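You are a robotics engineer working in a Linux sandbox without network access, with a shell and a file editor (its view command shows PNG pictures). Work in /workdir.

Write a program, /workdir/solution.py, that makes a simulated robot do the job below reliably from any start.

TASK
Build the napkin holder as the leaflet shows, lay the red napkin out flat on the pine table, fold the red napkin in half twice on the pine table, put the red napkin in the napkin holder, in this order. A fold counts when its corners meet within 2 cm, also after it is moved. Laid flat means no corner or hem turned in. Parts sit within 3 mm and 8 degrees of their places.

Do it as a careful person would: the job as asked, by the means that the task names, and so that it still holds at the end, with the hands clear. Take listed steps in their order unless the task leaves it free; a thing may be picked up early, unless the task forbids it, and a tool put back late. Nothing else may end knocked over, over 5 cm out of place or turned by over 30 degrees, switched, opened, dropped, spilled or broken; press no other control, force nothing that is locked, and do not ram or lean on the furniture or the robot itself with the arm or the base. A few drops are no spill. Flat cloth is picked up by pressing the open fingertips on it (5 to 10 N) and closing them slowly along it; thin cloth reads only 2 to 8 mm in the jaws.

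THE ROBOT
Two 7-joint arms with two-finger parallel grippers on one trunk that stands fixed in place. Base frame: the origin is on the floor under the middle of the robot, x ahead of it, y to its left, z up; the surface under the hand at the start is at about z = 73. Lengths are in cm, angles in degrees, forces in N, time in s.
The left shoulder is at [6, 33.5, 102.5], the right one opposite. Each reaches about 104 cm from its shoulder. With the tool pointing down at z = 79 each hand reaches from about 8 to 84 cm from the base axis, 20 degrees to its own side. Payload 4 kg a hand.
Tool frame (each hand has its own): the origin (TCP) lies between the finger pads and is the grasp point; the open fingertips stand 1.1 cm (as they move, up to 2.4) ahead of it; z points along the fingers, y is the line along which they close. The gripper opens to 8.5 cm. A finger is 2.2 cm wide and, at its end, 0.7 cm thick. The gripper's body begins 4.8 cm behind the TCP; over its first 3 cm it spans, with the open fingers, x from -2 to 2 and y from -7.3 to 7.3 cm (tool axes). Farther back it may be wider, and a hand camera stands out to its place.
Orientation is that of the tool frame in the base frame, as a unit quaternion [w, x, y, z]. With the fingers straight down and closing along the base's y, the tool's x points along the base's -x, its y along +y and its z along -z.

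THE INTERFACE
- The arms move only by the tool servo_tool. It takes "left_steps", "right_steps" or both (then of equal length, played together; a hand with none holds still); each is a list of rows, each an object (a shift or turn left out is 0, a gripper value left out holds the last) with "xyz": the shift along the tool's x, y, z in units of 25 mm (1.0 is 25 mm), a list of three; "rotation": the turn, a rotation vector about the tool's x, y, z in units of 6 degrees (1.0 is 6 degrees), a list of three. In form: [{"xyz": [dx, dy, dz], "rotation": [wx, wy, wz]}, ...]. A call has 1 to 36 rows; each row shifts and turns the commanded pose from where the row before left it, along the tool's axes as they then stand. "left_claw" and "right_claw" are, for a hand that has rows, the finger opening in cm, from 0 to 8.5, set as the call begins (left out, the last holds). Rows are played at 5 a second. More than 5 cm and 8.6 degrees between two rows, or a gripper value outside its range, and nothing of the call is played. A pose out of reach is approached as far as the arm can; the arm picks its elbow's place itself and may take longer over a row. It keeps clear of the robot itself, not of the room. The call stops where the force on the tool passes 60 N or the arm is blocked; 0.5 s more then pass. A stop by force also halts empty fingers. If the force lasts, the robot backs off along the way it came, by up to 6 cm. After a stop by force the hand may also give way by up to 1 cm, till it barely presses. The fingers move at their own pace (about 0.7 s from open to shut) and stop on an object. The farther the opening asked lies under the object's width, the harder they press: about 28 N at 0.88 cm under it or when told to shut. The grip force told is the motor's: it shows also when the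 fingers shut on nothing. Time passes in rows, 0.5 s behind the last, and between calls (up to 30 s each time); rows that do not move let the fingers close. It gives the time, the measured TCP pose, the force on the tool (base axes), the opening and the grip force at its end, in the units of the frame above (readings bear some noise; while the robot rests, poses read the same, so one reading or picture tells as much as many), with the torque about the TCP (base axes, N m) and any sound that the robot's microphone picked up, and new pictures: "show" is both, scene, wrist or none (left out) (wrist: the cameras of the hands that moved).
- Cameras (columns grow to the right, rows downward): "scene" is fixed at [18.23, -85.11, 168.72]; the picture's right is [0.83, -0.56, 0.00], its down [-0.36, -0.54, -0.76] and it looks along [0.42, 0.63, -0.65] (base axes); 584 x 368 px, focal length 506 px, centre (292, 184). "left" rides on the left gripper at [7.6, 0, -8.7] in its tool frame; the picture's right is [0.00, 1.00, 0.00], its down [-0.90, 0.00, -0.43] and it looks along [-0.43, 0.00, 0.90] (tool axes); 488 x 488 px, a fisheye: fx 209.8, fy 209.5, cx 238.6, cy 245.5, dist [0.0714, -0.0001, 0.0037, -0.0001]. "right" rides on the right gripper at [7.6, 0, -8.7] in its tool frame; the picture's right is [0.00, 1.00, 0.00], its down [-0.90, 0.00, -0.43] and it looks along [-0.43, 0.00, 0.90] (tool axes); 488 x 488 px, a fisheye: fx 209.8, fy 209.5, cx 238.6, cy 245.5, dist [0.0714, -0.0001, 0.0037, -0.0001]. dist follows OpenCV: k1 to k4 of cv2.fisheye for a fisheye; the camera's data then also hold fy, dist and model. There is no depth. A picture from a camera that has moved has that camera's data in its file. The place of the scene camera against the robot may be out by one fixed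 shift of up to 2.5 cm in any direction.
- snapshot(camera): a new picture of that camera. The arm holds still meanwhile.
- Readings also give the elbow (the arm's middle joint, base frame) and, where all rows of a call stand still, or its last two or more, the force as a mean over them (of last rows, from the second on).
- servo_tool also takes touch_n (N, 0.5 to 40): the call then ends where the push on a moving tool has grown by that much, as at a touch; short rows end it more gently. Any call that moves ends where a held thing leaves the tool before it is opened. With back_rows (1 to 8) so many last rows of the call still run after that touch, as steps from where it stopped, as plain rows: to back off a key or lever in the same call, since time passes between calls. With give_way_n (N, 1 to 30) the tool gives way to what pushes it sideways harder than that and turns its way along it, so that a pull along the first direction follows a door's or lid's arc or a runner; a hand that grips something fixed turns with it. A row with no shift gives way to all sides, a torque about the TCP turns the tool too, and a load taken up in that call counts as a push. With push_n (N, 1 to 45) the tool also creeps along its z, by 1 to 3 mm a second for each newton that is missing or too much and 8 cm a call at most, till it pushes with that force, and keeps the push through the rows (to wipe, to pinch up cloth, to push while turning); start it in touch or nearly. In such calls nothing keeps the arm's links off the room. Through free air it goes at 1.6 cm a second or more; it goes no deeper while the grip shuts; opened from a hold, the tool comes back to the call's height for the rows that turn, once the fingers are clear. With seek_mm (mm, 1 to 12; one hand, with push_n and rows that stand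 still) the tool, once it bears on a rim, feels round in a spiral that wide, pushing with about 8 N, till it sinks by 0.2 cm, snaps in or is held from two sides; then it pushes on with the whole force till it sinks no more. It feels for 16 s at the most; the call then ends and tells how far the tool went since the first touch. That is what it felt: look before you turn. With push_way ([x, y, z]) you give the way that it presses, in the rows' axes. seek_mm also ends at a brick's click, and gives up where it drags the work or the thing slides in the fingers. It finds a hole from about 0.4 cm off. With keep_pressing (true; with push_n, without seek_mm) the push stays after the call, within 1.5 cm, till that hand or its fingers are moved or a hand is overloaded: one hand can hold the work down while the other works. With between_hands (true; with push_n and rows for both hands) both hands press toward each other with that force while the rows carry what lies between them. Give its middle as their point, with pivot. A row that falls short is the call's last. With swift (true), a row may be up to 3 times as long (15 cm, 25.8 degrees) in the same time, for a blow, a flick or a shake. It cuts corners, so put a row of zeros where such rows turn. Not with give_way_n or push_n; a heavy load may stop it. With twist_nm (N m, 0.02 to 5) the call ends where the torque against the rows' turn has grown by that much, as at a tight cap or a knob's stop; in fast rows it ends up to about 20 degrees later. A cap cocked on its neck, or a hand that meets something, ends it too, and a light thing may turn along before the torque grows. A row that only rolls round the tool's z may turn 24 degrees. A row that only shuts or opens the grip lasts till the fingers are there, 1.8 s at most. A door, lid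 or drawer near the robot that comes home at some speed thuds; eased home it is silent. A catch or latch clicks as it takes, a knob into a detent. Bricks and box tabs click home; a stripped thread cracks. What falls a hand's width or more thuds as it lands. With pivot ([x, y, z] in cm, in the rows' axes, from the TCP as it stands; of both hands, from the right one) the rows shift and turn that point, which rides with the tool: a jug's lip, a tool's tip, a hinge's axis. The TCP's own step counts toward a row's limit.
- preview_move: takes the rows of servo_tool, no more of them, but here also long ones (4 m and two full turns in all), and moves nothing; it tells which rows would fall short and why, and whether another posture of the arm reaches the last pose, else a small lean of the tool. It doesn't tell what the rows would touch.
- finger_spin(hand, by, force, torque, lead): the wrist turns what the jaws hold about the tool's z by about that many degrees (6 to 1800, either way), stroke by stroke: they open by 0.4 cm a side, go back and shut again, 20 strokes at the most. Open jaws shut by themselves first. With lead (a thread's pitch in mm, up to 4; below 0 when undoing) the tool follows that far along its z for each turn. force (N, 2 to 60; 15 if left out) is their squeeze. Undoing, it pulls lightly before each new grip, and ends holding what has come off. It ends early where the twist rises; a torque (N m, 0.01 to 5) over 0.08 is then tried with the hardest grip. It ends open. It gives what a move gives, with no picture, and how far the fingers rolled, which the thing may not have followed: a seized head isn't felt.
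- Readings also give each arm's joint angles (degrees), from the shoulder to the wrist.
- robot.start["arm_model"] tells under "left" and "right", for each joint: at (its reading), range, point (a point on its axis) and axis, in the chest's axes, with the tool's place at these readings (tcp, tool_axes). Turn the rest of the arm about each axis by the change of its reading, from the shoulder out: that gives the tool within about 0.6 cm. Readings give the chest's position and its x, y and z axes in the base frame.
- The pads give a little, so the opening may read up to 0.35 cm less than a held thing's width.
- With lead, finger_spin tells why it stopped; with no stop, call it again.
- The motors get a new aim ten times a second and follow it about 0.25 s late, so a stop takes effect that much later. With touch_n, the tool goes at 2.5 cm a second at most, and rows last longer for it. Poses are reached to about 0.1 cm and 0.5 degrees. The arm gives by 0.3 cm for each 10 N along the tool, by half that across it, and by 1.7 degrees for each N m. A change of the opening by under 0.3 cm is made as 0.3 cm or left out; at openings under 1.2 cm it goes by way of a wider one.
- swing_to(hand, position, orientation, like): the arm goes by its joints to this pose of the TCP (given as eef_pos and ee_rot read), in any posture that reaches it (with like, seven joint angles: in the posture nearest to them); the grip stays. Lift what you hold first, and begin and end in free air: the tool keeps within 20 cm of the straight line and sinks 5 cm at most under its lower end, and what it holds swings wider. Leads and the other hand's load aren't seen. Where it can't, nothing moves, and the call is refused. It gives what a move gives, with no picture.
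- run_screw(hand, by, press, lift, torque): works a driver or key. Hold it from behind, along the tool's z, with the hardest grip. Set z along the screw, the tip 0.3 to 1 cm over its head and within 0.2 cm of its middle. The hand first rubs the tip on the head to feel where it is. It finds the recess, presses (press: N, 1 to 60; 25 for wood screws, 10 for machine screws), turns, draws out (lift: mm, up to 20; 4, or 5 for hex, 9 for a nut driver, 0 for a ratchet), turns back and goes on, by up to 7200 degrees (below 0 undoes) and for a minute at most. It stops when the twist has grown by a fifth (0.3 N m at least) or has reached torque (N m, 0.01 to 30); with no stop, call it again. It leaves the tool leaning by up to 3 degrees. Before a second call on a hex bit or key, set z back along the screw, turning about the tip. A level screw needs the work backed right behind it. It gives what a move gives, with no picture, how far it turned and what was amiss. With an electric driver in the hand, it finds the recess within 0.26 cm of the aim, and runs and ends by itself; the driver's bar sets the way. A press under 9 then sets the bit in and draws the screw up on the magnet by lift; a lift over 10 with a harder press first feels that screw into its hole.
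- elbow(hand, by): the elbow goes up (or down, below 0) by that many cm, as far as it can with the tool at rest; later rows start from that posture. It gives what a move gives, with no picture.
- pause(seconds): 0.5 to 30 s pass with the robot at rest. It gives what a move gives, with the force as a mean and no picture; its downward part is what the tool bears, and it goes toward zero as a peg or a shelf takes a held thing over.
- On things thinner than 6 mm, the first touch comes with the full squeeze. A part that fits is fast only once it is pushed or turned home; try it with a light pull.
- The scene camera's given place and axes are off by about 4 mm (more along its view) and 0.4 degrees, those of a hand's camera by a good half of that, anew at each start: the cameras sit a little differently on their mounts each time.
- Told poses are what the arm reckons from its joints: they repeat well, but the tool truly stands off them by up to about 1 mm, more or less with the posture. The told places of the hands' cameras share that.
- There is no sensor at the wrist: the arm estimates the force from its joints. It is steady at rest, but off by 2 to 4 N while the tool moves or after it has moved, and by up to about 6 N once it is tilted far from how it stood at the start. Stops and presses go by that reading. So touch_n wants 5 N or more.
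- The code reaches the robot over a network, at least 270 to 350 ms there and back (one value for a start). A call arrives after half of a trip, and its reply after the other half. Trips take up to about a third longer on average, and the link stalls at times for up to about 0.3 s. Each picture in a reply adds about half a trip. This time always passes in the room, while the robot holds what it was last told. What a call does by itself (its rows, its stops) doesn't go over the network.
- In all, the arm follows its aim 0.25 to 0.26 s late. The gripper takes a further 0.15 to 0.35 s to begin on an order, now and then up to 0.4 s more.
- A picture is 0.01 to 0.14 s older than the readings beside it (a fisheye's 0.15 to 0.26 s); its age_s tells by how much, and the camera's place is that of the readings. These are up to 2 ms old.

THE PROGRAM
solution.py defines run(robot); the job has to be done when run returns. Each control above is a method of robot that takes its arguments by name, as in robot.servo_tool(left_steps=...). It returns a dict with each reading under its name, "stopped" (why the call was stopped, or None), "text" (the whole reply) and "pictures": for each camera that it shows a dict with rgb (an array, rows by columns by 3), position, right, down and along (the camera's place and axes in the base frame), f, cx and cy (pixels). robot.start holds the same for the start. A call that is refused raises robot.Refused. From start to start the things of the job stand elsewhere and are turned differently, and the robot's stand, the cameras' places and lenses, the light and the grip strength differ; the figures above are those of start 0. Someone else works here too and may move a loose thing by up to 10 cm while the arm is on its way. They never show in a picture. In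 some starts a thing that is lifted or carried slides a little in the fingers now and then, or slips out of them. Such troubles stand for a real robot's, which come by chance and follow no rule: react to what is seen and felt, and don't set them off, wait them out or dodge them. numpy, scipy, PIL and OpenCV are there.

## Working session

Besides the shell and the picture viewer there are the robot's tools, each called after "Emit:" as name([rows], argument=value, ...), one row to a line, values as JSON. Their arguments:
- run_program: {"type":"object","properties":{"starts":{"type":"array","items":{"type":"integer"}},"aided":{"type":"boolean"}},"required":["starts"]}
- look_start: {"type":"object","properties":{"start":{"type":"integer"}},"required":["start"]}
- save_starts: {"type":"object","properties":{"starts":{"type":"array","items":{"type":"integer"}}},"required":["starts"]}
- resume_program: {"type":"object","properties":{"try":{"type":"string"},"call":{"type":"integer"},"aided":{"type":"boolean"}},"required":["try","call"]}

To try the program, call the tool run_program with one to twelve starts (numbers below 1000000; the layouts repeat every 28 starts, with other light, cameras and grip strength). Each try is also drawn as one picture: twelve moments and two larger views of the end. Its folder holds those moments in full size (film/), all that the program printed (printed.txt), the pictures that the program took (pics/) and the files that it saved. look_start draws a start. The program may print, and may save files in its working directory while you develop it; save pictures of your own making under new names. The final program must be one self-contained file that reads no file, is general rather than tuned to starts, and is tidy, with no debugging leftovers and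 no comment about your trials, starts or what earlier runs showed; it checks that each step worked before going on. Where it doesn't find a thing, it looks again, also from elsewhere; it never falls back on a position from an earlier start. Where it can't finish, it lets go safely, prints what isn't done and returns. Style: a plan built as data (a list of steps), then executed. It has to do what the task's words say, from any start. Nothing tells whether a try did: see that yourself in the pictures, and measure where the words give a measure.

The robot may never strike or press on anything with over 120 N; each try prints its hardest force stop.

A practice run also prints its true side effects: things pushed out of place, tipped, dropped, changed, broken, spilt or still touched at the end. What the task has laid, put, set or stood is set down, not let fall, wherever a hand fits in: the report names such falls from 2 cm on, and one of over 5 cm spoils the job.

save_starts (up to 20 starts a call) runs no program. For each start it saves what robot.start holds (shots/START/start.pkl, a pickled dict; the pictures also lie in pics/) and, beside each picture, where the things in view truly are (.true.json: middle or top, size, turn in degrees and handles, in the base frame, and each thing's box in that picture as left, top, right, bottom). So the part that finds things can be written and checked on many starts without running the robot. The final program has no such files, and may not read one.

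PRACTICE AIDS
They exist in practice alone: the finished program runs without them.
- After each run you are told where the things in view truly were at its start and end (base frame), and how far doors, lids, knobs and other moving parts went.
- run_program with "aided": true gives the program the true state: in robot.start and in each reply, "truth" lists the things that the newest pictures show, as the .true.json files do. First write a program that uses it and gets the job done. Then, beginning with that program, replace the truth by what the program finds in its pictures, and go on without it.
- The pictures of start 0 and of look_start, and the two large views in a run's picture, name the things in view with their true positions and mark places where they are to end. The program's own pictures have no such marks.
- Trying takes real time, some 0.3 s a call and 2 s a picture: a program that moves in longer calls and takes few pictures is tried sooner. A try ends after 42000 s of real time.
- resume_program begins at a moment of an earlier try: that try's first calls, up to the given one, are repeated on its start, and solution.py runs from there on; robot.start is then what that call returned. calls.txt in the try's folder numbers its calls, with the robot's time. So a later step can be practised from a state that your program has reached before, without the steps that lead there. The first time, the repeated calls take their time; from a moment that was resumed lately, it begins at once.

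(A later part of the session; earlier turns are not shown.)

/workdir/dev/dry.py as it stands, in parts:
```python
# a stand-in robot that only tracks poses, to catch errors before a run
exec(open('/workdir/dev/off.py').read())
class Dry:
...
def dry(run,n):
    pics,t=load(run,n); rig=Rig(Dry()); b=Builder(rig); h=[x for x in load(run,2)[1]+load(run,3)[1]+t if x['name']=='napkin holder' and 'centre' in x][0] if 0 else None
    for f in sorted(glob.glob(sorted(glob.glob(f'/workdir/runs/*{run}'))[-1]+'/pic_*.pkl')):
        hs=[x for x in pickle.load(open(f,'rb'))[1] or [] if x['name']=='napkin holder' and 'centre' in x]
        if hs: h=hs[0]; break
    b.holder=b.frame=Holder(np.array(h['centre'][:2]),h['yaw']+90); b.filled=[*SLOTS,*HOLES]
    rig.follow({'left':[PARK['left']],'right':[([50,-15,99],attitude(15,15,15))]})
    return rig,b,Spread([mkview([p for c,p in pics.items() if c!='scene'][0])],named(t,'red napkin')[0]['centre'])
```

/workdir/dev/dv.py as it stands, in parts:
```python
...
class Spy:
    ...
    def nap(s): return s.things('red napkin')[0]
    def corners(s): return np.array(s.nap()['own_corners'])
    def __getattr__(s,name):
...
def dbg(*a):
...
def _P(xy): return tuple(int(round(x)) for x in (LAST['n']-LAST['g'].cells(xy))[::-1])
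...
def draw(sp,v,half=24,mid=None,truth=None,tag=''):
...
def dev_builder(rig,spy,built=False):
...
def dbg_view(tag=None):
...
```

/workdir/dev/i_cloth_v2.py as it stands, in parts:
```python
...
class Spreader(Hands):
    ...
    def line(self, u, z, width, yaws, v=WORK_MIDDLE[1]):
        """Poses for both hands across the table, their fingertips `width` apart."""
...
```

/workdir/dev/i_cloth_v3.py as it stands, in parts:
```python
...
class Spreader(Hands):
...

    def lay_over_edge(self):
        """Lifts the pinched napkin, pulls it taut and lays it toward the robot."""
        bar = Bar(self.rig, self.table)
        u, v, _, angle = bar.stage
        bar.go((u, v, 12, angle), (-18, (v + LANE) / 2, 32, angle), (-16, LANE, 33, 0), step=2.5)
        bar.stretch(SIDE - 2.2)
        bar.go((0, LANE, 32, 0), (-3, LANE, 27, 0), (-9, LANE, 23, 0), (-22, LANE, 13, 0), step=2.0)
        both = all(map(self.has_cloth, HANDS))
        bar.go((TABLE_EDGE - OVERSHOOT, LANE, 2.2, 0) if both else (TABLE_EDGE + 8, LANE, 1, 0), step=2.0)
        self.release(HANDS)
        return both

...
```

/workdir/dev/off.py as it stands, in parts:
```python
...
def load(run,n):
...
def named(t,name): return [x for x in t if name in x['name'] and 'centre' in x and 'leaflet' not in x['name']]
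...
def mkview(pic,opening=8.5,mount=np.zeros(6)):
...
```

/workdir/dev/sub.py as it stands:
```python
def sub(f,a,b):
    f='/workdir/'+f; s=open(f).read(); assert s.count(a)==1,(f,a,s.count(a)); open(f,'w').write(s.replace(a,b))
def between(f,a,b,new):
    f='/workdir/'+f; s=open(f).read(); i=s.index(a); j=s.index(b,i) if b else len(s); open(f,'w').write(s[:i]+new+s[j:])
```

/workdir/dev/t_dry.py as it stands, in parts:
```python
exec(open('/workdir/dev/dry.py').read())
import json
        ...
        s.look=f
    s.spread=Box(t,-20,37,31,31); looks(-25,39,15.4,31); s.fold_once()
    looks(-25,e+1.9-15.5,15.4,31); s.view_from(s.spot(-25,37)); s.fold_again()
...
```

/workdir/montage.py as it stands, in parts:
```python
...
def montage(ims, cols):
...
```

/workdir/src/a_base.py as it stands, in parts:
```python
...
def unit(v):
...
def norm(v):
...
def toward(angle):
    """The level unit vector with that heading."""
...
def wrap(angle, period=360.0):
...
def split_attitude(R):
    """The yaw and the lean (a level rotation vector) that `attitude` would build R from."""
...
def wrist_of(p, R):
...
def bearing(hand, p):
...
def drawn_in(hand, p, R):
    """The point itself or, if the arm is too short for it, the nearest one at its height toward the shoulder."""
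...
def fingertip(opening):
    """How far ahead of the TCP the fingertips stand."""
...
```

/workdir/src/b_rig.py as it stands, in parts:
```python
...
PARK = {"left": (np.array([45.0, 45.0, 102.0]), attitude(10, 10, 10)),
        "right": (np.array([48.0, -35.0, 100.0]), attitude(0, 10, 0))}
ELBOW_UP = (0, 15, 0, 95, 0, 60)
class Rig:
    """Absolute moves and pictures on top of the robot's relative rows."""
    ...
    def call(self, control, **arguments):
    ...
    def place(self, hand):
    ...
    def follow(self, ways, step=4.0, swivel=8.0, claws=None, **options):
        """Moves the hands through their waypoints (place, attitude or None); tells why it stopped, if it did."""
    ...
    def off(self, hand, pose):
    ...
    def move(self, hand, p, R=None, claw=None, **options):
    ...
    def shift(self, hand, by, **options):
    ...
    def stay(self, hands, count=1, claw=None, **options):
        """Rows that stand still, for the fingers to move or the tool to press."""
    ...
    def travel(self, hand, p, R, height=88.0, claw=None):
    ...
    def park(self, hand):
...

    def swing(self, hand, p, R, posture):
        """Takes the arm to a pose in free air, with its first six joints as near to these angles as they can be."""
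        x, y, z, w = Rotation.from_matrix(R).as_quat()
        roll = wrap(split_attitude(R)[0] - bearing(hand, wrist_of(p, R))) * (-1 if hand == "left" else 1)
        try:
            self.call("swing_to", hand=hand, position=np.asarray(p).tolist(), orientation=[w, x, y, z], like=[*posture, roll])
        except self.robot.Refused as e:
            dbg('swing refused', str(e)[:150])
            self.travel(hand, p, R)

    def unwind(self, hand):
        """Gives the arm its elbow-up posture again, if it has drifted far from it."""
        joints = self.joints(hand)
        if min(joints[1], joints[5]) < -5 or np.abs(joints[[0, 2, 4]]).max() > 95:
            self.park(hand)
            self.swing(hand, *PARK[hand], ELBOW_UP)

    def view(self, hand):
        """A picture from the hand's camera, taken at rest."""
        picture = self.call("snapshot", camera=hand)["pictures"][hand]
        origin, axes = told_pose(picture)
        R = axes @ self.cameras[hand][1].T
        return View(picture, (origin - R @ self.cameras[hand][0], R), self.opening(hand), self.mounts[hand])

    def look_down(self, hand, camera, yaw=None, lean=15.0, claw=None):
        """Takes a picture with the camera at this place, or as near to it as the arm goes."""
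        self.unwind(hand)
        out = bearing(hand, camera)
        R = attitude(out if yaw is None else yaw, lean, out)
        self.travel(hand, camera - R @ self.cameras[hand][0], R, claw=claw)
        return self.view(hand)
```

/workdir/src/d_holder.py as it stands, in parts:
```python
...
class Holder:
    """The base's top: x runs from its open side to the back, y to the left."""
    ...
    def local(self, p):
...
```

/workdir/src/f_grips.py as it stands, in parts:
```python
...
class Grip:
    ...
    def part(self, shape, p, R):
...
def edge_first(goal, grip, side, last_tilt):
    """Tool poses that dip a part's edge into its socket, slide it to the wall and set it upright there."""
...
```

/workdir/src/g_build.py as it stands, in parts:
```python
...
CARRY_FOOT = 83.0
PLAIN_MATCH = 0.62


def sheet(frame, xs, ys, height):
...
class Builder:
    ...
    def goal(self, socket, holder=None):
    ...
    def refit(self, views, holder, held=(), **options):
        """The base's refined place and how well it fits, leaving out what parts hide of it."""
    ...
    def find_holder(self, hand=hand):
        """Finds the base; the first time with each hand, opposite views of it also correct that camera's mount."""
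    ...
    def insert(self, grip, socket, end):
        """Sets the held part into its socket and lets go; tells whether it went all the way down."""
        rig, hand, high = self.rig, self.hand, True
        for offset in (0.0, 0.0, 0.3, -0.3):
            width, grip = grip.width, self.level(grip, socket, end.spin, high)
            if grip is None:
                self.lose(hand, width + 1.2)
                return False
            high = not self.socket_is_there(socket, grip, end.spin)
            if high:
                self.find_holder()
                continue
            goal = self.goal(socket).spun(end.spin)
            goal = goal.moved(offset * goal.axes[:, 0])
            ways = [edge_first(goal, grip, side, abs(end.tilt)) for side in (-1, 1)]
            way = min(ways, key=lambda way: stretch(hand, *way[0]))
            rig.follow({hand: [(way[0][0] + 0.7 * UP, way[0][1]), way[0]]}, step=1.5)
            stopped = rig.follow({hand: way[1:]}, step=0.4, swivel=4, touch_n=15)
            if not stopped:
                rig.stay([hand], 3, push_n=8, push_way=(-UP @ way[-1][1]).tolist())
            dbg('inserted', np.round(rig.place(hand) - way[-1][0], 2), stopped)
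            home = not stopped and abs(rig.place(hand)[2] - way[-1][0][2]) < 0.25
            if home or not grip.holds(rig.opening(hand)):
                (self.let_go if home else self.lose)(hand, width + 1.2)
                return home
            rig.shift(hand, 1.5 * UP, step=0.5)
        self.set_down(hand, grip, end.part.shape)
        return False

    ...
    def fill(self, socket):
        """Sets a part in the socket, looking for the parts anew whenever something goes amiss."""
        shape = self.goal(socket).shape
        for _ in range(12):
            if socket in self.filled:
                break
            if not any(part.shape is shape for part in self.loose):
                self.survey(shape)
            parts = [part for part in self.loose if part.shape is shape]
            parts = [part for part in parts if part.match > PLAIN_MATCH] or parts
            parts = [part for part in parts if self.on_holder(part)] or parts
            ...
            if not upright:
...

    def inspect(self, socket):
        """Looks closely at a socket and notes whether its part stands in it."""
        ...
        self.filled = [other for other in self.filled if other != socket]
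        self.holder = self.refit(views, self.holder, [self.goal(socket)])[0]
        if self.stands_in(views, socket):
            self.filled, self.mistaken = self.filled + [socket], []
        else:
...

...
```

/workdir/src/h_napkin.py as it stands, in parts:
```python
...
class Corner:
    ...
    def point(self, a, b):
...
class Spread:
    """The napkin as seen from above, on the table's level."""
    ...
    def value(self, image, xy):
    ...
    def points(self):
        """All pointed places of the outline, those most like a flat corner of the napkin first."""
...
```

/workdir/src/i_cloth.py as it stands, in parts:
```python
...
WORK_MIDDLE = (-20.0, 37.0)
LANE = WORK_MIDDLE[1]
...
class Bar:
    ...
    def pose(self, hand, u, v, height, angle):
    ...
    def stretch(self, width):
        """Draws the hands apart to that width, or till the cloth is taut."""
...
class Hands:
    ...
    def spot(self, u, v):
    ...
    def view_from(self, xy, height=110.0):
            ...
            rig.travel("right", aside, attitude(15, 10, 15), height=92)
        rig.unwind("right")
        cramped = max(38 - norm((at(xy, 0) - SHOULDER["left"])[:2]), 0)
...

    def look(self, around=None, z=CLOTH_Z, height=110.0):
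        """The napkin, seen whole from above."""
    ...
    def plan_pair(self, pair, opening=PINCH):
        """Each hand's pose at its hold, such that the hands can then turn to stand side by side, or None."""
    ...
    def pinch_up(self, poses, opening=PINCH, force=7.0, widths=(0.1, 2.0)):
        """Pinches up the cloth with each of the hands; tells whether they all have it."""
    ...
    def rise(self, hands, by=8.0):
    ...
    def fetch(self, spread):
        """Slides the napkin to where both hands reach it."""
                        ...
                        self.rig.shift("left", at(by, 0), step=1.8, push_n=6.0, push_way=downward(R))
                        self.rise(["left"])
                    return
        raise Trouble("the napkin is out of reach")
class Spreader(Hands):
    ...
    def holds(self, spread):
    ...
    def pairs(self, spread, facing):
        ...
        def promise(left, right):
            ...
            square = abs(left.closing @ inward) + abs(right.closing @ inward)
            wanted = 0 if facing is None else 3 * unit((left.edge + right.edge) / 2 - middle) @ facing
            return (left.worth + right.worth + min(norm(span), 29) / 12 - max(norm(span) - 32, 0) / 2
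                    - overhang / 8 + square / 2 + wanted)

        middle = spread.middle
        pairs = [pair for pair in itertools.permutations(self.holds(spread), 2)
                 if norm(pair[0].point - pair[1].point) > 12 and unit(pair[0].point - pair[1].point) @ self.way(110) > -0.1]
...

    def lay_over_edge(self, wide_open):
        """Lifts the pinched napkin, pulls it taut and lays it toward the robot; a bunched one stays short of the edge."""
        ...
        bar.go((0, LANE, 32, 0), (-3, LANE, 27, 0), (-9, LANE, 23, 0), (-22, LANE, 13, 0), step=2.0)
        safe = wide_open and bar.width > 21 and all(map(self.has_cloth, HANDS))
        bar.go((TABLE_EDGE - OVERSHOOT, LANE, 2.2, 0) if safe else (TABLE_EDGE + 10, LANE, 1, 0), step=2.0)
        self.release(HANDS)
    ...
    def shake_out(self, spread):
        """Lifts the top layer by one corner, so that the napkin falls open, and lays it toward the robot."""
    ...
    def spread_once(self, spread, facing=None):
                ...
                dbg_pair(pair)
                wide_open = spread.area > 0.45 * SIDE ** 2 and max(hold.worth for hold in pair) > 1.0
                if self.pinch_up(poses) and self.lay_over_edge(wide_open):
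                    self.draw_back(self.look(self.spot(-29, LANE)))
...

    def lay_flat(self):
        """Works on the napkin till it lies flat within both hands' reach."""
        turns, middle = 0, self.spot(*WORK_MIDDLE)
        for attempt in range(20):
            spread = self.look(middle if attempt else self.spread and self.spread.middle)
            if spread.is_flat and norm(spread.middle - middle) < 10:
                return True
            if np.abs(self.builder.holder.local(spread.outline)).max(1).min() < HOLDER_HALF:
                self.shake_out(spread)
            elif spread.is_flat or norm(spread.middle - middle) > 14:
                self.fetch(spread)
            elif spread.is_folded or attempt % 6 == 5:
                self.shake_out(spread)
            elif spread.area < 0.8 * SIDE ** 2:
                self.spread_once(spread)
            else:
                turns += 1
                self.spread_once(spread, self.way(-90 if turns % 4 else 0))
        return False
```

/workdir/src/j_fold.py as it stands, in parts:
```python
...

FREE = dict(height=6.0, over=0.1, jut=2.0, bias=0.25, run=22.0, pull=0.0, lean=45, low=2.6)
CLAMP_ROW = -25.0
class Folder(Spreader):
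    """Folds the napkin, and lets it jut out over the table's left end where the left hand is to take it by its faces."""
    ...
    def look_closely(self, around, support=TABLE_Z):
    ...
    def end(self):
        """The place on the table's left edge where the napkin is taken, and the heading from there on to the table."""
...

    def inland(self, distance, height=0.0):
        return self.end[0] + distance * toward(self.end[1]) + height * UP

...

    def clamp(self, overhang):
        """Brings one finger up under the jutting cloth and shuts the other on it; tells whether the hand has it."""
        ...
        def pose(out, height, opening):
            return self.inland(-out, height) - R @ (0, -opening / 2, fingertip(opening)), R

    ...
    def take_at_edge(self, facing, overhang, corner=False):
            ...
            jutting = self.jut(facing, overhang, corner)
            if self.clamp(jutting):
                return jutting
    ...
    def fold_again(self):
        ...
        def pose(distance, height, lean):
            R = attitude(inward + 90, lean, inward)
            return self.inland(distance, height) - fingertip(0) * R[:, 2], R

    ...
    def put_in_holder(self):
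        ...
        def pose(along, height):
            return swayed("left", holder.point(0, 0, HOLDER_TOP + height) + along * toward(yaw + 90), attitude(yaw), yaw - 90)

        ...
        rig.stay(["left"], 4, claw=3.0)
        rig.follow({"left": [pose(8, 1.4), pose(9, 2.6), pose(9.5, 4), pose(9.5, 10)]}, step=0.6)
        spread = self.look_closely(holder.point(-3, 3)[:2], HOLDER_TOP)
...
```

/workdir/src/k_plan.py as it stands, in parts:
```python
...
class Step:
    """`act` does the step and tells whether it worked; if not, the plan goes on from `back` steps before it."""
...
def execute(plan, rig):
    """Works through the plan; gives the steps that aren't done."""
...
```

View /workdir/v/a.png

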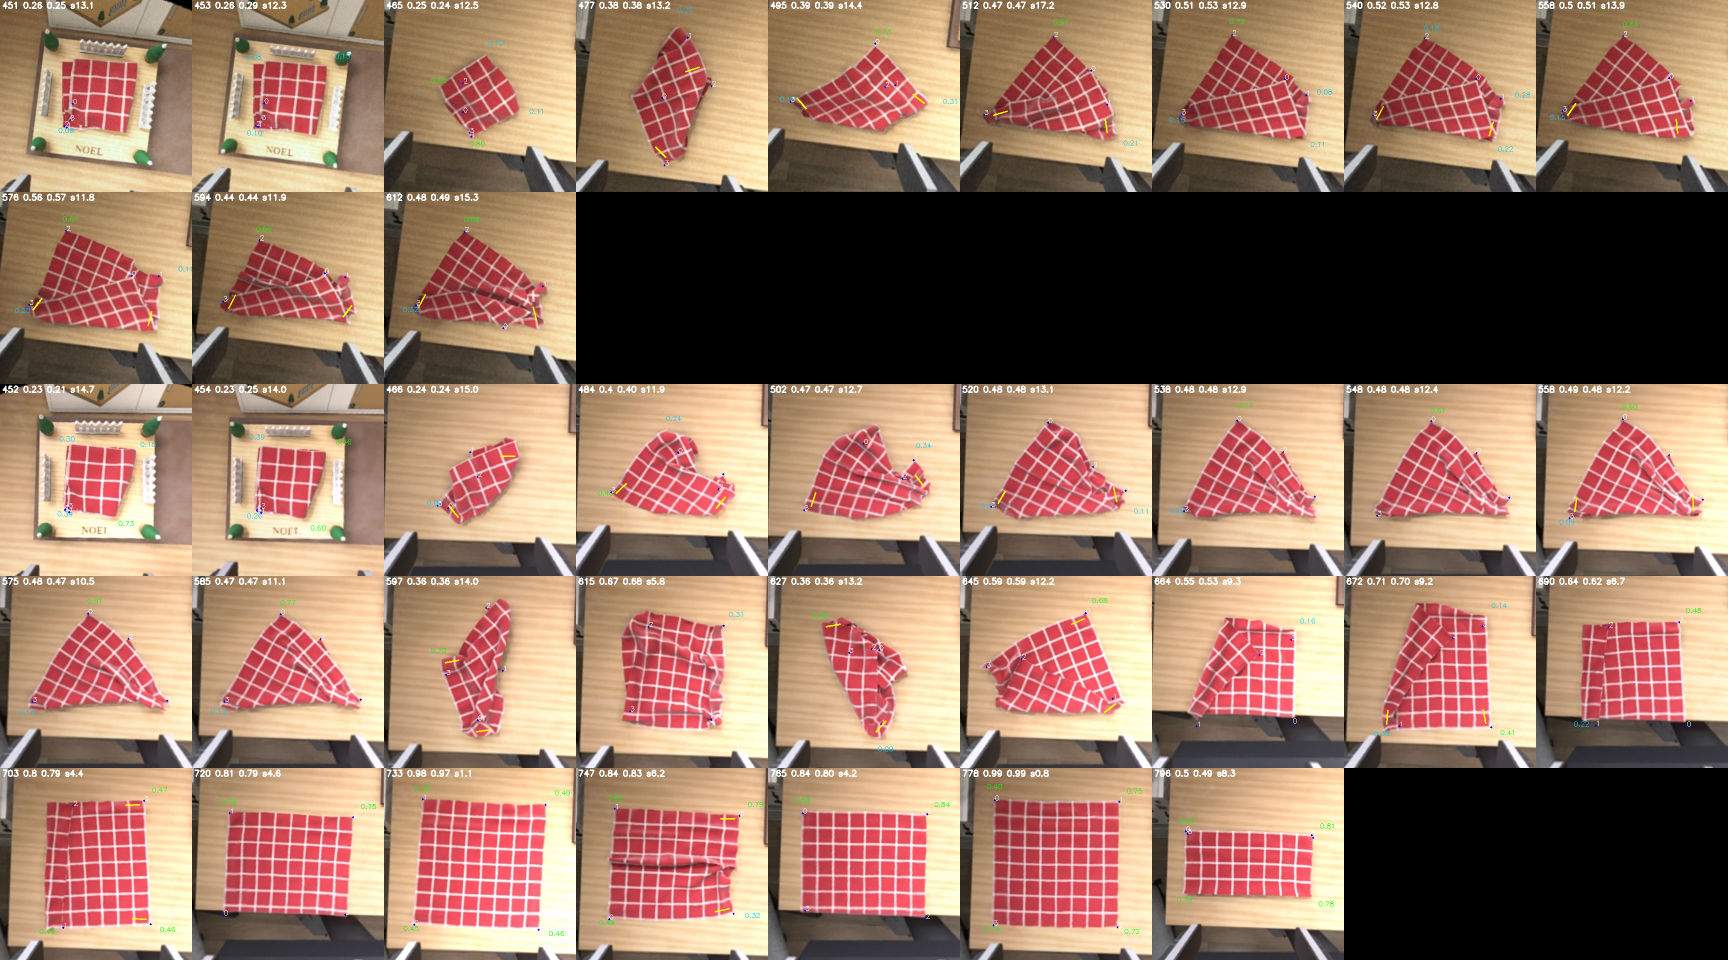

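```bash
cd /workdir && python - <<'E'
exec(open('dev/sub.py').read())
f='src/b_rig.py'
between(f,'    def swing(self','    def view(self','''    def swing(self, hand, p, R, posture):
        """Takes the arm to a pose in free air, with its first six joints as near to these angles as they can be."""
        x, y, z, w = Rotation.from_matrix(R).as_quat()
        roll = wrap(split_attitude(R)[0] - bearing(hand, wrist_of(p, R))) * (-1 if hand == "left" else 1)
        for _ in range(3):
            try:
                self.call("swing_to", hand=hand, position=p.tolist(), orientation=[w, x, y, z], like=[*posture, roll])
                return
            except self.robot.Refused as e:
                dbg('swing refused', str(e)[:150])
                self.shift(hand, 6 * UP + 4 * unit(p - self.place(hand)))
        self.travel(hand, p, R)

    def unwind(self, hand, limit):
        """Gives the arm its elbow-up posture again, if one of its rolling joints has drifted beyond the limit."""
        joints = self.joints(hand)
        if min(joints[1], joints[5]) < -5 or np.abs(joints[[0, 2, 4]]).max() > limit:
            self.park(hand)
            self.swing(hand, *PARK[hand], ELBOW_UP)

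''')
sub(f,'        self.unwind(hand)\n','        self.unwind(hand, 90)\n')
f='src/g_build.py'
sub(f,'''                break
            if not any(part.shape is shape''','''                break
            self.rig.unwind(self.hand, 50)
            if not any(part.shape is shape''')
sub(f,'''            ways = [edge_first(goal, grip, side, abs(end.tilt)) for side in (-1, 1)]
            way = min(ways, key=lambda way: stretch(hand, *way[0]))
''','''            way = min((edge_first(goal, grip, side, min(abs(end.tilt), LOOSE_TILT)) for side in (-1, 1)),
                      key=lambda way: stretch(hand, *way[0]))
            # Where the arm is too short to right the part, the part draws the base nearer.
            drawn = drawn_in(hand, *way[-1]) - way[-1][0]
            way = [(drawn_in(hand, p, R), R) for p, R in way]
''')
sub(f,'''            if not stopped:
                rig.stay([hand], 3''','''            if not stopped:
                self.holder = Holder(self.holder.middle + drawn[:2], self.holder.yaw)
                rig.stay([hand], 3''')
sub(f,"PLAIN_MATCH = 0.62\n","PLAIN_MATCH = 0.62\nLOOSE_TILT = 4\n")
sub(f,"dbg('inserted', np.round","dbg('inserted', 'drawn', round(norm(drawn), 1), np.round")
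sub(f,'''        self.holder = self.refit(views, self.holder, [self.goal(socket)])[0]
''','''        holder, share = self.refit(views, self.holder, [self.goal(socket)])
        dbg('inspect', round(share, 2))
        if share < 0.3 and again:
            self.find_holder()
            return self.inspect(socket, again=False)
        self.holder = holder
''')
sub(f,'def inspect(self, socket):','def inspect(self, socket, again=True):')
f='src/i_cloth.py'
sub(f,'rig.unwind("right")','rig.unwind("right", 75)')
sub(f,'def lay_over_edge(self, wide_open):','def lay_over_edge(self):')
sub(f,'''        safe = wide_open and bar.width > 21 and all(map(self.has_cloth, HANDS))
''','''        laid = Spread([self.rig.view(hand) for hand in HANDS], self.spot(*WORK_MIDDLE))
        band = np.array([self.spot(u, LANE + v) for u in range(-15, -9) for v in range(-11, 12)])
        dbg('band', round(laid.value(laid.cloth, band).mean(), 2), round(laid.value(laid.seen, band).mean(), 2), round(bar.width, 1))
        safe = laid.value(laid.cloth, band).mean() > 0.65 and bar.width > 21 and all(map(self.has_cloth, HANDS))
''')
sub(f,'''                wide_open = spread.area > 0.45 * SIDE ** 2 and max(hold.worth for hold in pair) > 1.0
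                if self.pinch_up(poses) and self.lay_over_edge(wide_open):''','''                if self.pinch_up(poses) and self.lay_over_edge():''')
sub(f,'''            wanted = 0 if facing is None else 3 * unit((left.edge + right.edge) / 2 - middle) @ facing
''','''            between = np.linalg.norm(edges - left.edge, axis=1) + np.linalg.norm(edges - right.edge, axis=1) < norm(span) + 0.5
            hem = np.minimum(worths[between], 0.4).sum() / 3
            wanted = 0 if facing is None else 3 * unit((left.edge + right.edge) / 2 - middle) @ facing + hem
''')
sub(f,'''        middle = spread.middle
        pairs = [pair for pair in itertools.permutations(self.holds(spread), 2)''','''        middle, holds = spread.middle, self.holds(spread)
        edges, worths = np.array([hold.edge for hold in holds]), np.array([hold.worth for hold in holds])
        pairs = [pair for pair in itertools.permutations(holds, 2)''')
between(f,'    def lay_flat',None,'''    def lay_flat(self):
        """Works on the napkin till it lies flat within both hands' reach."""
        middle, areas = self.spot(*WORK_MIDDLE), []
        for attempt in range(20):
            self.rig.unwind("left", 65)
            spread = self.look(middle if attempt else self.spread and self.spread.middle)
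            if spread.is_flat and norm(spread.middle - middle) < 10:
                return True
            in_holder = np.abs(self.builder.holder.local(spread.outline)).max(1).min() < HOLDER_HALF
            stuck = len(areas) > 3 and max(spread.area, *areas[-3:]) < min(1.1 * max(areas[:-3]), 0.8 * SIDE ** 2)
            if not in_holder and (spread.is_flat or norm(spread.middle - middle) > 14):
                self.fetch(spread)
            elif in_holder or spread.is_folded or stuck:
                self.shake_out(spread)
                areas = []
            else:
                if spread.area > 0.8 * SIDE ** 2:
                    facing = self.way(0 if len(areas) % 4 == 3 else -90)
                else:
                    facing = unit(unit(spread.points[0].tip - spread.middle) + self.way(0) / 2) if areas else None
                self.spread_once(spread, facing)
                areas.append(spread.area)
        return False
''')
f='src/j_fold.py'
sub(f,"FREE = dict(height=6.0, over=0.1, jut=2.0, bias=0.25, run=22.0, pull=0.0, lean=45, low=2.6)","FREE = dict(over=0.4, jut=2.0, bias=0.4, run=22.0, pull=0.0, aside=1.0, ways=[])")
sub(f,'def clamp(self, overhang):','def clamp(self, overhang, aside):')
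sub(f,'return self.inland(-out, height) - R @','return self.inland(-out, height, aside) - R @')
sub(f,'if self.clamp(jutting):',"if self.clamp(jutting, 0 if corner else FREE['aside']):")
sub(f,'''    def inland(self, distance, height=0.0):
        return self.end[0] + distance * toward(self.end[1]) + height * UP''','''    def inland(self, distance, height=0.0, aside=0.0):
        return self.end[0] + distance * toward(self.end[1]) + aside * toward(self.end[1] + 90) + height * UP''')
between(f,"            return self.inland(distance, height) - fingertip","        self.rise([\"left\"])\n        self.look_closely(self.inland",'''            return self.inland(distance, height, FREE['aside']) - fingertip(0) * R[:, 2], R

        last = SIDE - 2 * overhang - 0.3 + FREE['over']
        for k, (name, stages) in enumerate(FREE['ways']):
            if k:
                rig.follow({"left": [pose(*stage) for stage in ((last - 4, 7, -20), (13, 12, 10), (4, 7, 35), (-0.3, 0.9, 42))]}, step=1.0, swivel=4)
                dbg_view('back')
            rig.follow({"left": [pose(d if d > 0 else last + d, h, l) for d, h, l in stages]}, step=0.7, swivel=4)
            dbg_view('held' + name)
        rig.stay(["left"], 3, claw=1.5)
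        rig.move("left", *pose(last + 0.3, 2.0, -38), claw=3.8, step=0.3)
        rig.follow({"left": [pose(last + 2, 2.4, -38), pose(last + 5, 3.5, -38)]}, step=0.6)
''')
sub(f,'''holder.point(0, 0, HOLDER_TOP + height) + along''','''holder.point(-0.8, 1.5, HOLDER_TOP + height) + along''')
sub(f,'''[pose(8, 1.4), pose(9, 2.6), pose(9.5, 4), pose(9.5, 10)]''','''[pose(7.6, 1.4), pose(8.2, 2.6), pose(8.4, 4), pose(8.4, 10)]''')
E
cat > solution.py <<'E'
exec(open('/workdir/dev/off.py').read())
import os,traceback
START=int(os.getcwd().split('start')[-1].split('_')[0])
V={'A':((1.2,2.4,20),(3,3,-10),(6,3,-30),(12,3,-35),(-5,3,-35),(0,0.9,-35)),
   'B':((1.2,1.8,20),(3,1.8,0),(6,1.8,-15),(-1,1.8,-15),(0,0.9,-35)),
   'C':((1.2,1.8,20),(3,1.8,-10),(6,1.8,-38),(-2,1.8,-38),(0,0.9,-35)),
   'D':((1.2,2.4,20),(3,3,0),(-4,3.5,-10),(-1,1.5,-10),(0,0.9,-35))}
S=[0,5,6,8,10,12,17,20,23,25,22,9]
def run(robot):
    global SPY
    SPY=spy=Spy(robot); rig=Rig(spy); b=dev_builder(rig,spy); s=Folder(rig,b); k=S.index(START)
    FREE.update(aside=(0,1.3,2.6)[k%3],ways=[(n,V[n]) for n in ('ABCD'*2)[k%4:k%4+4]])
    try: execute([Step('flat',s.lay_flat),Step('f1',s.fold_once,1),Step('f2',s.fold_again,0,1)],rig)
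    except Exception: print(traceback.format_exc()[-500:])
E
sed -i "s/s.spread=Box(t,-20,37,31,31);/FREE['ways']=[('C',((1.2,1.8,20),(3,1.8,-10),(6,1.8,-38),(-2,1.8,-38),(0,0.9,-35)))]*2; s.spread=Box(t,-20,37,31,31);/" dev/t_dry.py; python dev/t_dry.py 2>&1 | tail -4
cat > dev/t_pairs.py <<'E'
exec(open('/workdir/dev/dry.py').read())
ims=[]
for run,ns in (('041_start10',(477,495,512,530,576,594,612)),('041_start6',(484,502,520,538,597,615,627,645,672,703))):
    for n in ns:
        rig,b,sp=dry(run,n); s=Folder(rig,b); s.table=b.frame; v=mkview(load(run,n)[0]['left']); im=draw(sp,v,truth=np.array(named(load(run,n)[1],'red napkin')[0]['own_corners']),tag=str(n))
        facing=unit(unit(sp.points[0].tip-sp.middle)+s.way(0)/2); t=time.time()
        for k,(pr,pair) in enumerate(s.pairs(sp,facing)[:80]):
            if s.plan_pair(pair):
                for h,c in zip(pair,((0,255,255),(255,255,0))): cv2.line(im,_P(h.point-1.75*h.closing),_P(h.point+1.75*h.closing),c,3)
                break
        cv2.putText(im,f'#{k} {time.time()-t:.1f}s',(4,370),0,0.7,(0,0,0),2); ims.append(cv2.resize(im,None,fx=.55,fy=.55,interpolation=cv2.INTER_AREA))
cv2.imwrite('/workdir/v/a.png',montage(ims,6))
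E
python dev/t_pairs.py
```

```text
19 gap 13.2
20 gap 13.4
22 gap 12.3
25 gap 13.2
```

View /workdir/v/a.png

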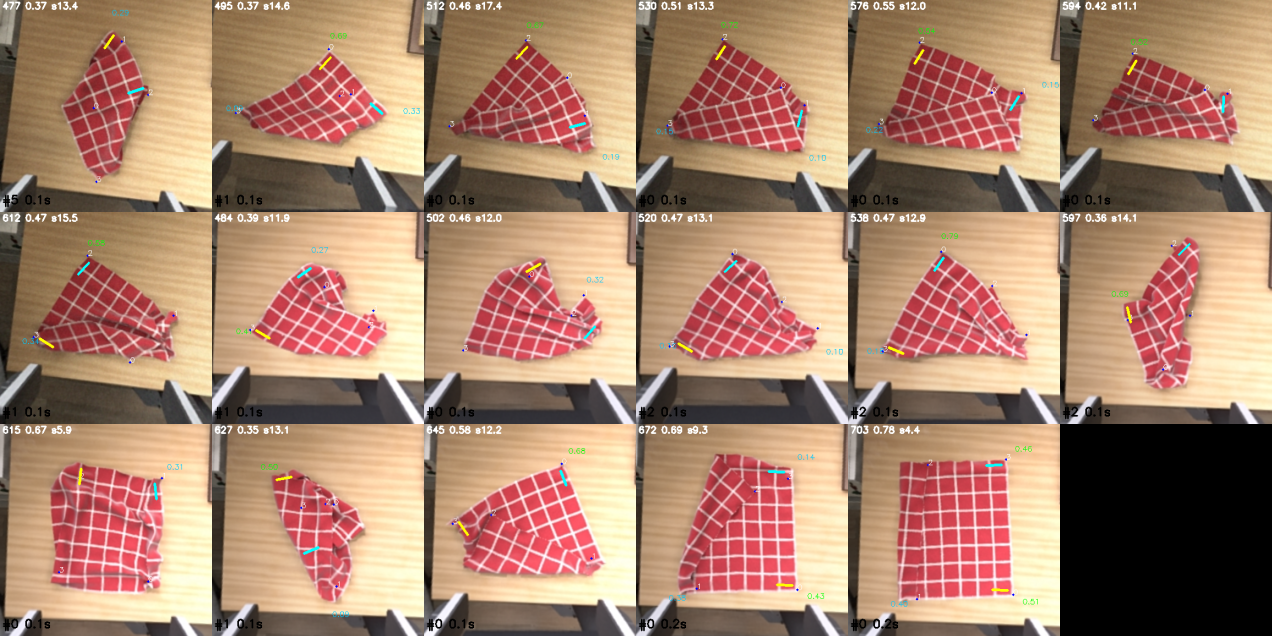

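```bash
cd /workdir && cat solution.py && wc -l src/*.py && ls dev runs | tail -60
```

```text
exec(open('/workdir/dev/off.py').read())
import os,traceback
START=int(os.getcwd().split('start')[-1].split('_')[0])
V={'A':((1.2,2.4,20),(3,3,-10),(6,3,-30),(12,3,-35),(-5,3,-35),(0,0.9,-35)),
   'B':((1.2,1.8,20),(3,1.8,0),(6,1.8,-15),(-1,1.8,-15),(0,0.9,-35)),
   'C':((1.2,1.8,20),(3,1.8,-10),(6,1.8,-38),(-2,1.8,-38),(0,0.9,-35)),
   'D':((1.2,2.4,20),(3,3,0),(-4,3.5,-10),(-1,1.5,-10),(0,0.9,-35))}
S=[0,5,6,8,10,12,17,20,23,25,22,9]
def run(robot):
    global SPY
    SPY=spy=Spy(robot); rig=Rig(spy); b=dev_builder(rig,spy); s=Folder(rig,b); k=S.index(START)
    FREE.update(aside=(0,1.3,2.6)[k%3],ways=[(n,V[n]) for n in ('ABCD'*2)[k%4:k%4+4]])
    try: execute([Step('flat',s.lay_flat),Step('f1',s.fold_once,1),Step('f2',s.fold_again,0,1)],rig)
    except Exception: print(traceback.format_exc()[-500:])
   146 src/a_base.py
   166 src/b_rig.py
   138 src/c_view.py
   107 src/d_holder.py
   218 src/e_parts.py
    90 src/f_grips.py
   427 src/g_build.py
   221 src/h_napkin.py
   344 src/i_cloth.py
   167 src/j_fold.py
    52 src/k_plan.py
  2076 total
031_start156
031_start33
031_start76
032_start13
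032_start2
032_start20
032_start27
032_start7
032_start8
033_start13
033_start2
033_start22
033_start41
034_start13
034_start2
034_start20
034_start27
034_start7
034_start8
035_start0
035_start20
035_start22
035_start25
035_start8
035_start9
036_start22
037_start0
037_start20
037_start22
037_start25
037_start8
037_start9
038_start0
038_start20
038_start22
038_start25
038_start8
038_start9
039_start0
039_start20
039_start22
039_start25
039_start8
039_start9
040_start0
040_start20
040_start22
040_start25
040_start8
040_start9
041_start0
041_start10
041_start12
041_start17
041_start20
041_start23
041_start25
041_start5
041_start6
041_start8
```

```bash
cd /workdir && cat src/j_fold.py src/k_plan.py
```

```text
# ---------------------------------------------------------------- folding

FREE = dict(over=0.4, jut=2.0, bias=0.4, run=22.0, pull=0.0, aside=1.0, ways=[])
CLAMP_ROW = -25.0


class Folder(Spreader):
    """Folds the napkin, and lets it jut out over the table's left end where the left hand is to take it by its faces."""

    def fold_once(self):
        """Lifts the flat napkin at both ends of the crease and lays the hanging halves down together."""
        middles = (self.spread.square + np.roll(self.spread.square, -1, 0)) / 2
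        left, right = (max(middles, key=lambda point: point @ self.way(angle)) for angle in (90, -90))
        way = unit(left - right)
        left, right = (end - FREE['bias'] * across(way) for end in (left, right))
        poses = self.plan_pair([Hold(left - 1.3 * way, across(way)), Hold(right + 1.3 * way, across(way))], 4.4)
        if not poses:
            self.spread_once(self.spread, self.way(180))
        if not poses or not self.pinch_up(poses, 4.4, 7.0, (0.1, 0.5)):
            return False
        bar, run = Bar(self.rig, self.table), FREE['run']
        bar.width += FREE['pull']
        bar.lift(19, step=1.2)
        stages = [(CLAMP_ROW - SIDE / 4 + share * run, LANE + 2, height, 0)
                  for share, height in ((1, 19), (1, 17.5), (0.87, 14), (0.6, 10.5), (0.27, 4.5), (0, 0.9))]
        bar.go(stages[0], step=1.5, swivel=4)
        self.rig.stay(HANDS, 5)
        bar.go(*stages[1:], step=1.2)
        self.release(HANDS, 3.5)
        self.look_closely(self.spot(CLAMP_ROW, LANE + 2))
        dbg_fold('F1', 0)
        return self.spread.is_halved

    def look_closely(self, around, support=TABLE_Z):
        return self.look(around, support + 0.35, support + 29)

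    @cached_property
    def end(self):
        """The place on the table's left edge where the napkin is taken, and the heading from there on to the table."""
        for place in ((0, -6), (4, -12), (-5, -2)):
            view = self.view_from(self.spot(CLAMP_ROW + place[0], TABLE_END + place[1]), 100)
            if edge := table_edge(view, self.spot(CLAMP_ROW, TABLE_END), self.table.yaw - 90, 12):
                return edge
        raise Trouble("the table's left end isn't to be seen")

    def inland(self, distance, height=0.0, aside=0.0):
        return self.end[0] + distance * toward(self.end[1]) + aside * toward(self.end[1] + 90) + height * UP

    def slide(self, xy, yaw, *stages):
        """Presses on the napkin with open fingers and takes it through stages of place and turn."""
        R = attitude(yaw)
        p = touching(xy, R, WIDE)
        if self.hover({"left": (p, R)}, WIDE):
            self.press("left", p, R, 8.0)
            way = [(at(xy, self.rig.place("left")[2]), attitude(yaw + spin)) for xy, spin in stages]
            self.rig.follow({"left": way}, step=1.2, swivel=4, push_n=8.0)
            self.rise(["left"])

    def jut(self, facing, overhang, corner=False):
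        """Slides and turns the napkin till the side or corner that now faces this way juts out by that much."""
        outward = self.end[1] + 180
        for _ in range(8):
            box = self.spread.box
            outs = (box if corner else (box + np.roll(box, 1, 0)) / 2) - box.mean(0)
            out = max(outs, key=lambda out: out @ toward(facing)[:2])
            half = (SIDE / 8 ** 0.5 if corner else SIDE / 2) - 0.1
            middle = box.mean(0) - out + half * unit(out)
            spin, to = wrap(outward - heading(out)), self.inland(half - overhang)[:2]
            dbg('jut', round(spin, 1), np.round(self.table.local(to) - self.table.local(middle), 1))
            slack = 2.0 if corner else 1.0
            if abs(spin) < 2 * slack and abs((to - middle) @ toward(outward)[:2]) < 0.35 * slack and norm(to - middle) < 0.8:
                return (self.end[0][:2] - middle) @ toward(self.end[1])[:2] + half
            free = self.spot(-21, 38)
            stages = [(free, 0), (free, spin)] if abs(spin) > 25 else []
            if abs(spin) > 25 or norm(to - middle) > 16:
                to = to - 3 * toward(outward)[:2]
            to = to + 0.25 * unit(to - middle)
            yaw = min(heading(out) + np.arange(0, 360, 90), key=lambda yaw: abs(wrap(yaw + spin / 2 - self.table.yaw)))
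            self.slide(middle, yaw, *stages, (to, spin))
            facing = heading(out) + wrap(split_attitude(self.rig.pose("left")[1])[0] - yaw)
            if not self.look_closely(to).is_folded:
                break
        raise Trouble("the napkin can't be brought to the table's edge")

    def clamp(self, overhang, aside):
        """Brings one finger up under the jutting cloth and shuts the other on it; tells whether the hand has it."""
        rig, R = self.rig, attitude(self.end[1] + 90, 42, self.end[1])

        def pose(out, height, opening):
            return self.inland(-out, height, aside) - R @ (0, -opening / 2, fingertip(opening)), R

        rig.swing("left", drawn_in("left", pose(-2, 11, 6)[0], R), R, (-24, 55, 34, 80, -50, 90))
        if not rig.move("left", *pose(overhang + 1.5, 1.4, 6), claw=6) and self.spread.lies_as_in(rig.view("left")):
            stages = ((overhang + 1.5, -2.8), (0.7, -2.8), (1.0, -1.3), (0.8, -0.5))
            rig.follow({"left": [pose(*stage, 6) for stage in stages]}, step=0.8, touch_n=8)
            dbg_view()
            for out, height, opening in ((0.6, -0.3, 4.5), (0.45, -0.1, 3.2), (0.35, 0.0, 2.0)):
                rig.move("left", *pose(out, height, opening), claw=opening)
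            rig.stay(["left"], 4, claw=0)
            dbg_view('clamped')
            if self.has_cloth("left"):
                return True
            rig.move("left", *pose(overhang + 3, 1.4, 3), claw=3, step=0.5)
        self.rise(["left"])
        return False

    def take_at_edge(self, facing, overhang, corner=False):
        """Takes the side or corner of the napkin that now faces this way; gives how far it juts out then."""
        for _ in range(4):
            jutting = self.jut(facing, overhang, corner)
            if self.clamp(jutting, 0 if corner else FREE['aside']):
                return jutting
            facing = self.end[1] + 180
            if not self.look_closely(self.spread.middle).is_folded:
                break
        raise Trouble("the napkin can't be taken at the table's edge")

    def fold_again(self):
        """Takes the left end of the halved napkin and lays it over on the right one."""
        rig, inward = self.rig, self.end[1]
        overhang = self.take_at_edge(inward + 180, FREE['jut'])

        def pose(distance, height, lean):
            R = attitude(inward + 90, lean, inward)
            return self.inland(distance, height, FREE['aside']) - fingertip(0) * R[:, 2], R

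        last = SIDE - 2 * overhang - 0.3 + FREE['over']
        for k, (name, stages) in enumerate(FREE['ways']):
            if k:
                rig.follow({"left": [pose(*stage) for stage in ((last - 4, 7, -20), (13, 12, 10), (4, 7, 35), (-0.3, 0.9, 42))]}, step=1.0, swivel=4)
                dbg_view('back')
            rig.follow({"left": [pose(d if d > 0 else last + d, h, l) for d, h, l in stages]}, step=0.7, swivel=4)
            dbg_view('held' + name)
        rig.stay(["left"], 3, claw=1.5)
        rig.move("left", *pose(last + 0.3, 2.0, -38), claw=3.8, step=0.3)
        rig.follow({"left": [pose(last + 2, 2.4, -38), pose(last + 5, 3.5, -38)]}, step=0.6)
        self.rise(["left"])
        self.look_closely(self.inland(0.75 * SIDE - overhang)[:2])
        dbg_fold('F2', 0)
        return self.spread.is_quartered

    def put_in_holder(self):
        """Carries the folded napkin by its four corners and lays it along the holder's diagonal."""
        rig, builder, inward = self.rig, self.builder, self.end[1]
        self.take_at_edge(self.table.yaw - 45, 3.0, corner=True)
        builder.find_holder()
        rig.park("right")
        holder, yaw = builder.holder, builder.holder.yaw + 45

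        def pose(along, height):
            return swayed("left", holder.point(-0.8, 1.5, HOLDER_TOP + height) + along * toward(yaw + 90), attitude(yaw), yaw - 90)

        way = [swayed("left", self.inland(by, height), attitude(inward + 90, lean, inward), inward)
               for by, height, lean in ((1.5, 6, 35), (5, 13, 20), (12, 20, 0), (14, 25, 0))]
        rig.follow({"left": way}, step=1.2, swivel=4)
        dbg_fold('hang')
        rig.follow({"left": [pose(25, 27), pose(-8, 27), pose(-11.5, 21)]}, step=1.5, swivel=4)
        rig.stay(["left"], 5)
        rig.follow({"left": [pose(*stage) for stage in ((-11.5, 19), (-9, 16.5), (-3, 13), (3, 7.5), (6.6, 0.8))]}, step=1.0)
        dbg_fold('laid')
        rig.stay(["left"], 4, claw=3.0)
        rig.follow({"left": [pose(7.6, 1.4), pose(8.2, 2.6), pose(8.4, 4), pose(8.4, 10)]}, step=0.6)
        spread = self.look_closely(holder.point(-3, 3)[:2], HOLDER_TOP)
        dbg_fold('END', 0)
        return spread.is_quartered and np.abs(holder.local(spread.outline)).max() < SOCKET_OFFSET


# ---------------------------------------------------------------- the plan

@dataclass
class Step:
    """`act` does the step and tells whether it worked; if not, the plan goes on from `back` steps before it."""
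    name: str
    act: callable
    back: int = 0
    tries: int = 2


def make_plan(builder, folder):
    fences = [Step(f"set a fence in the {slot} slot", partial(builder.fill, slot)) for slot in SLOTS]
    trees = [Step(f"set a tree in the {hole} hole", partial(builder.fill, hole)) for hole in HOLES]
    return [Step("find the holder's base", builder.begin),
            *fences,
            *trees,
            Step("see that the holder is complete", builder.is_complete, back=len(fences + trees), tries=3),
            Step("lay the napkin out flat", folder.lay_flat, tries=3),
            Step("fold the napkin in half", folder.fold_once, back=1, tries=10),
            Step("fold the napkin in half again", folder.fold_again, back=2, tries=5),
            Step("put the napkin in the holder", folder.put_in_holder, back=3, tries=3),
            Step("see that the holder is still complete", builder.is_complete)]


def execute(plan, rig):
    """Works through the plan; gives the steps that aren't done."""
    index = 0
    while index < len(plan):
        step = plan[index]
        dbg('STEP', step.name)
        try:
            done = step.act()
        except (Trouble, rig.robot.Refused) as trouble:
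            print(f"{step.name}: {trouble}")
            rig.put_down_all()
            done = False
        step.tries -= not done
        if not step.tries:
            break
        index += 1 if done else -step.back
    return plan[index:]


def run(robot):
    rig = Rig(robot)
    builder = Builder(rig)
    undone = execute(make_plan(builder, Folder(rig, builder)), rig)
    rig.put_down_all()
    print("Not done: " + "; ".join(step.name for step in undone) if undone else "All steps are done.")
```

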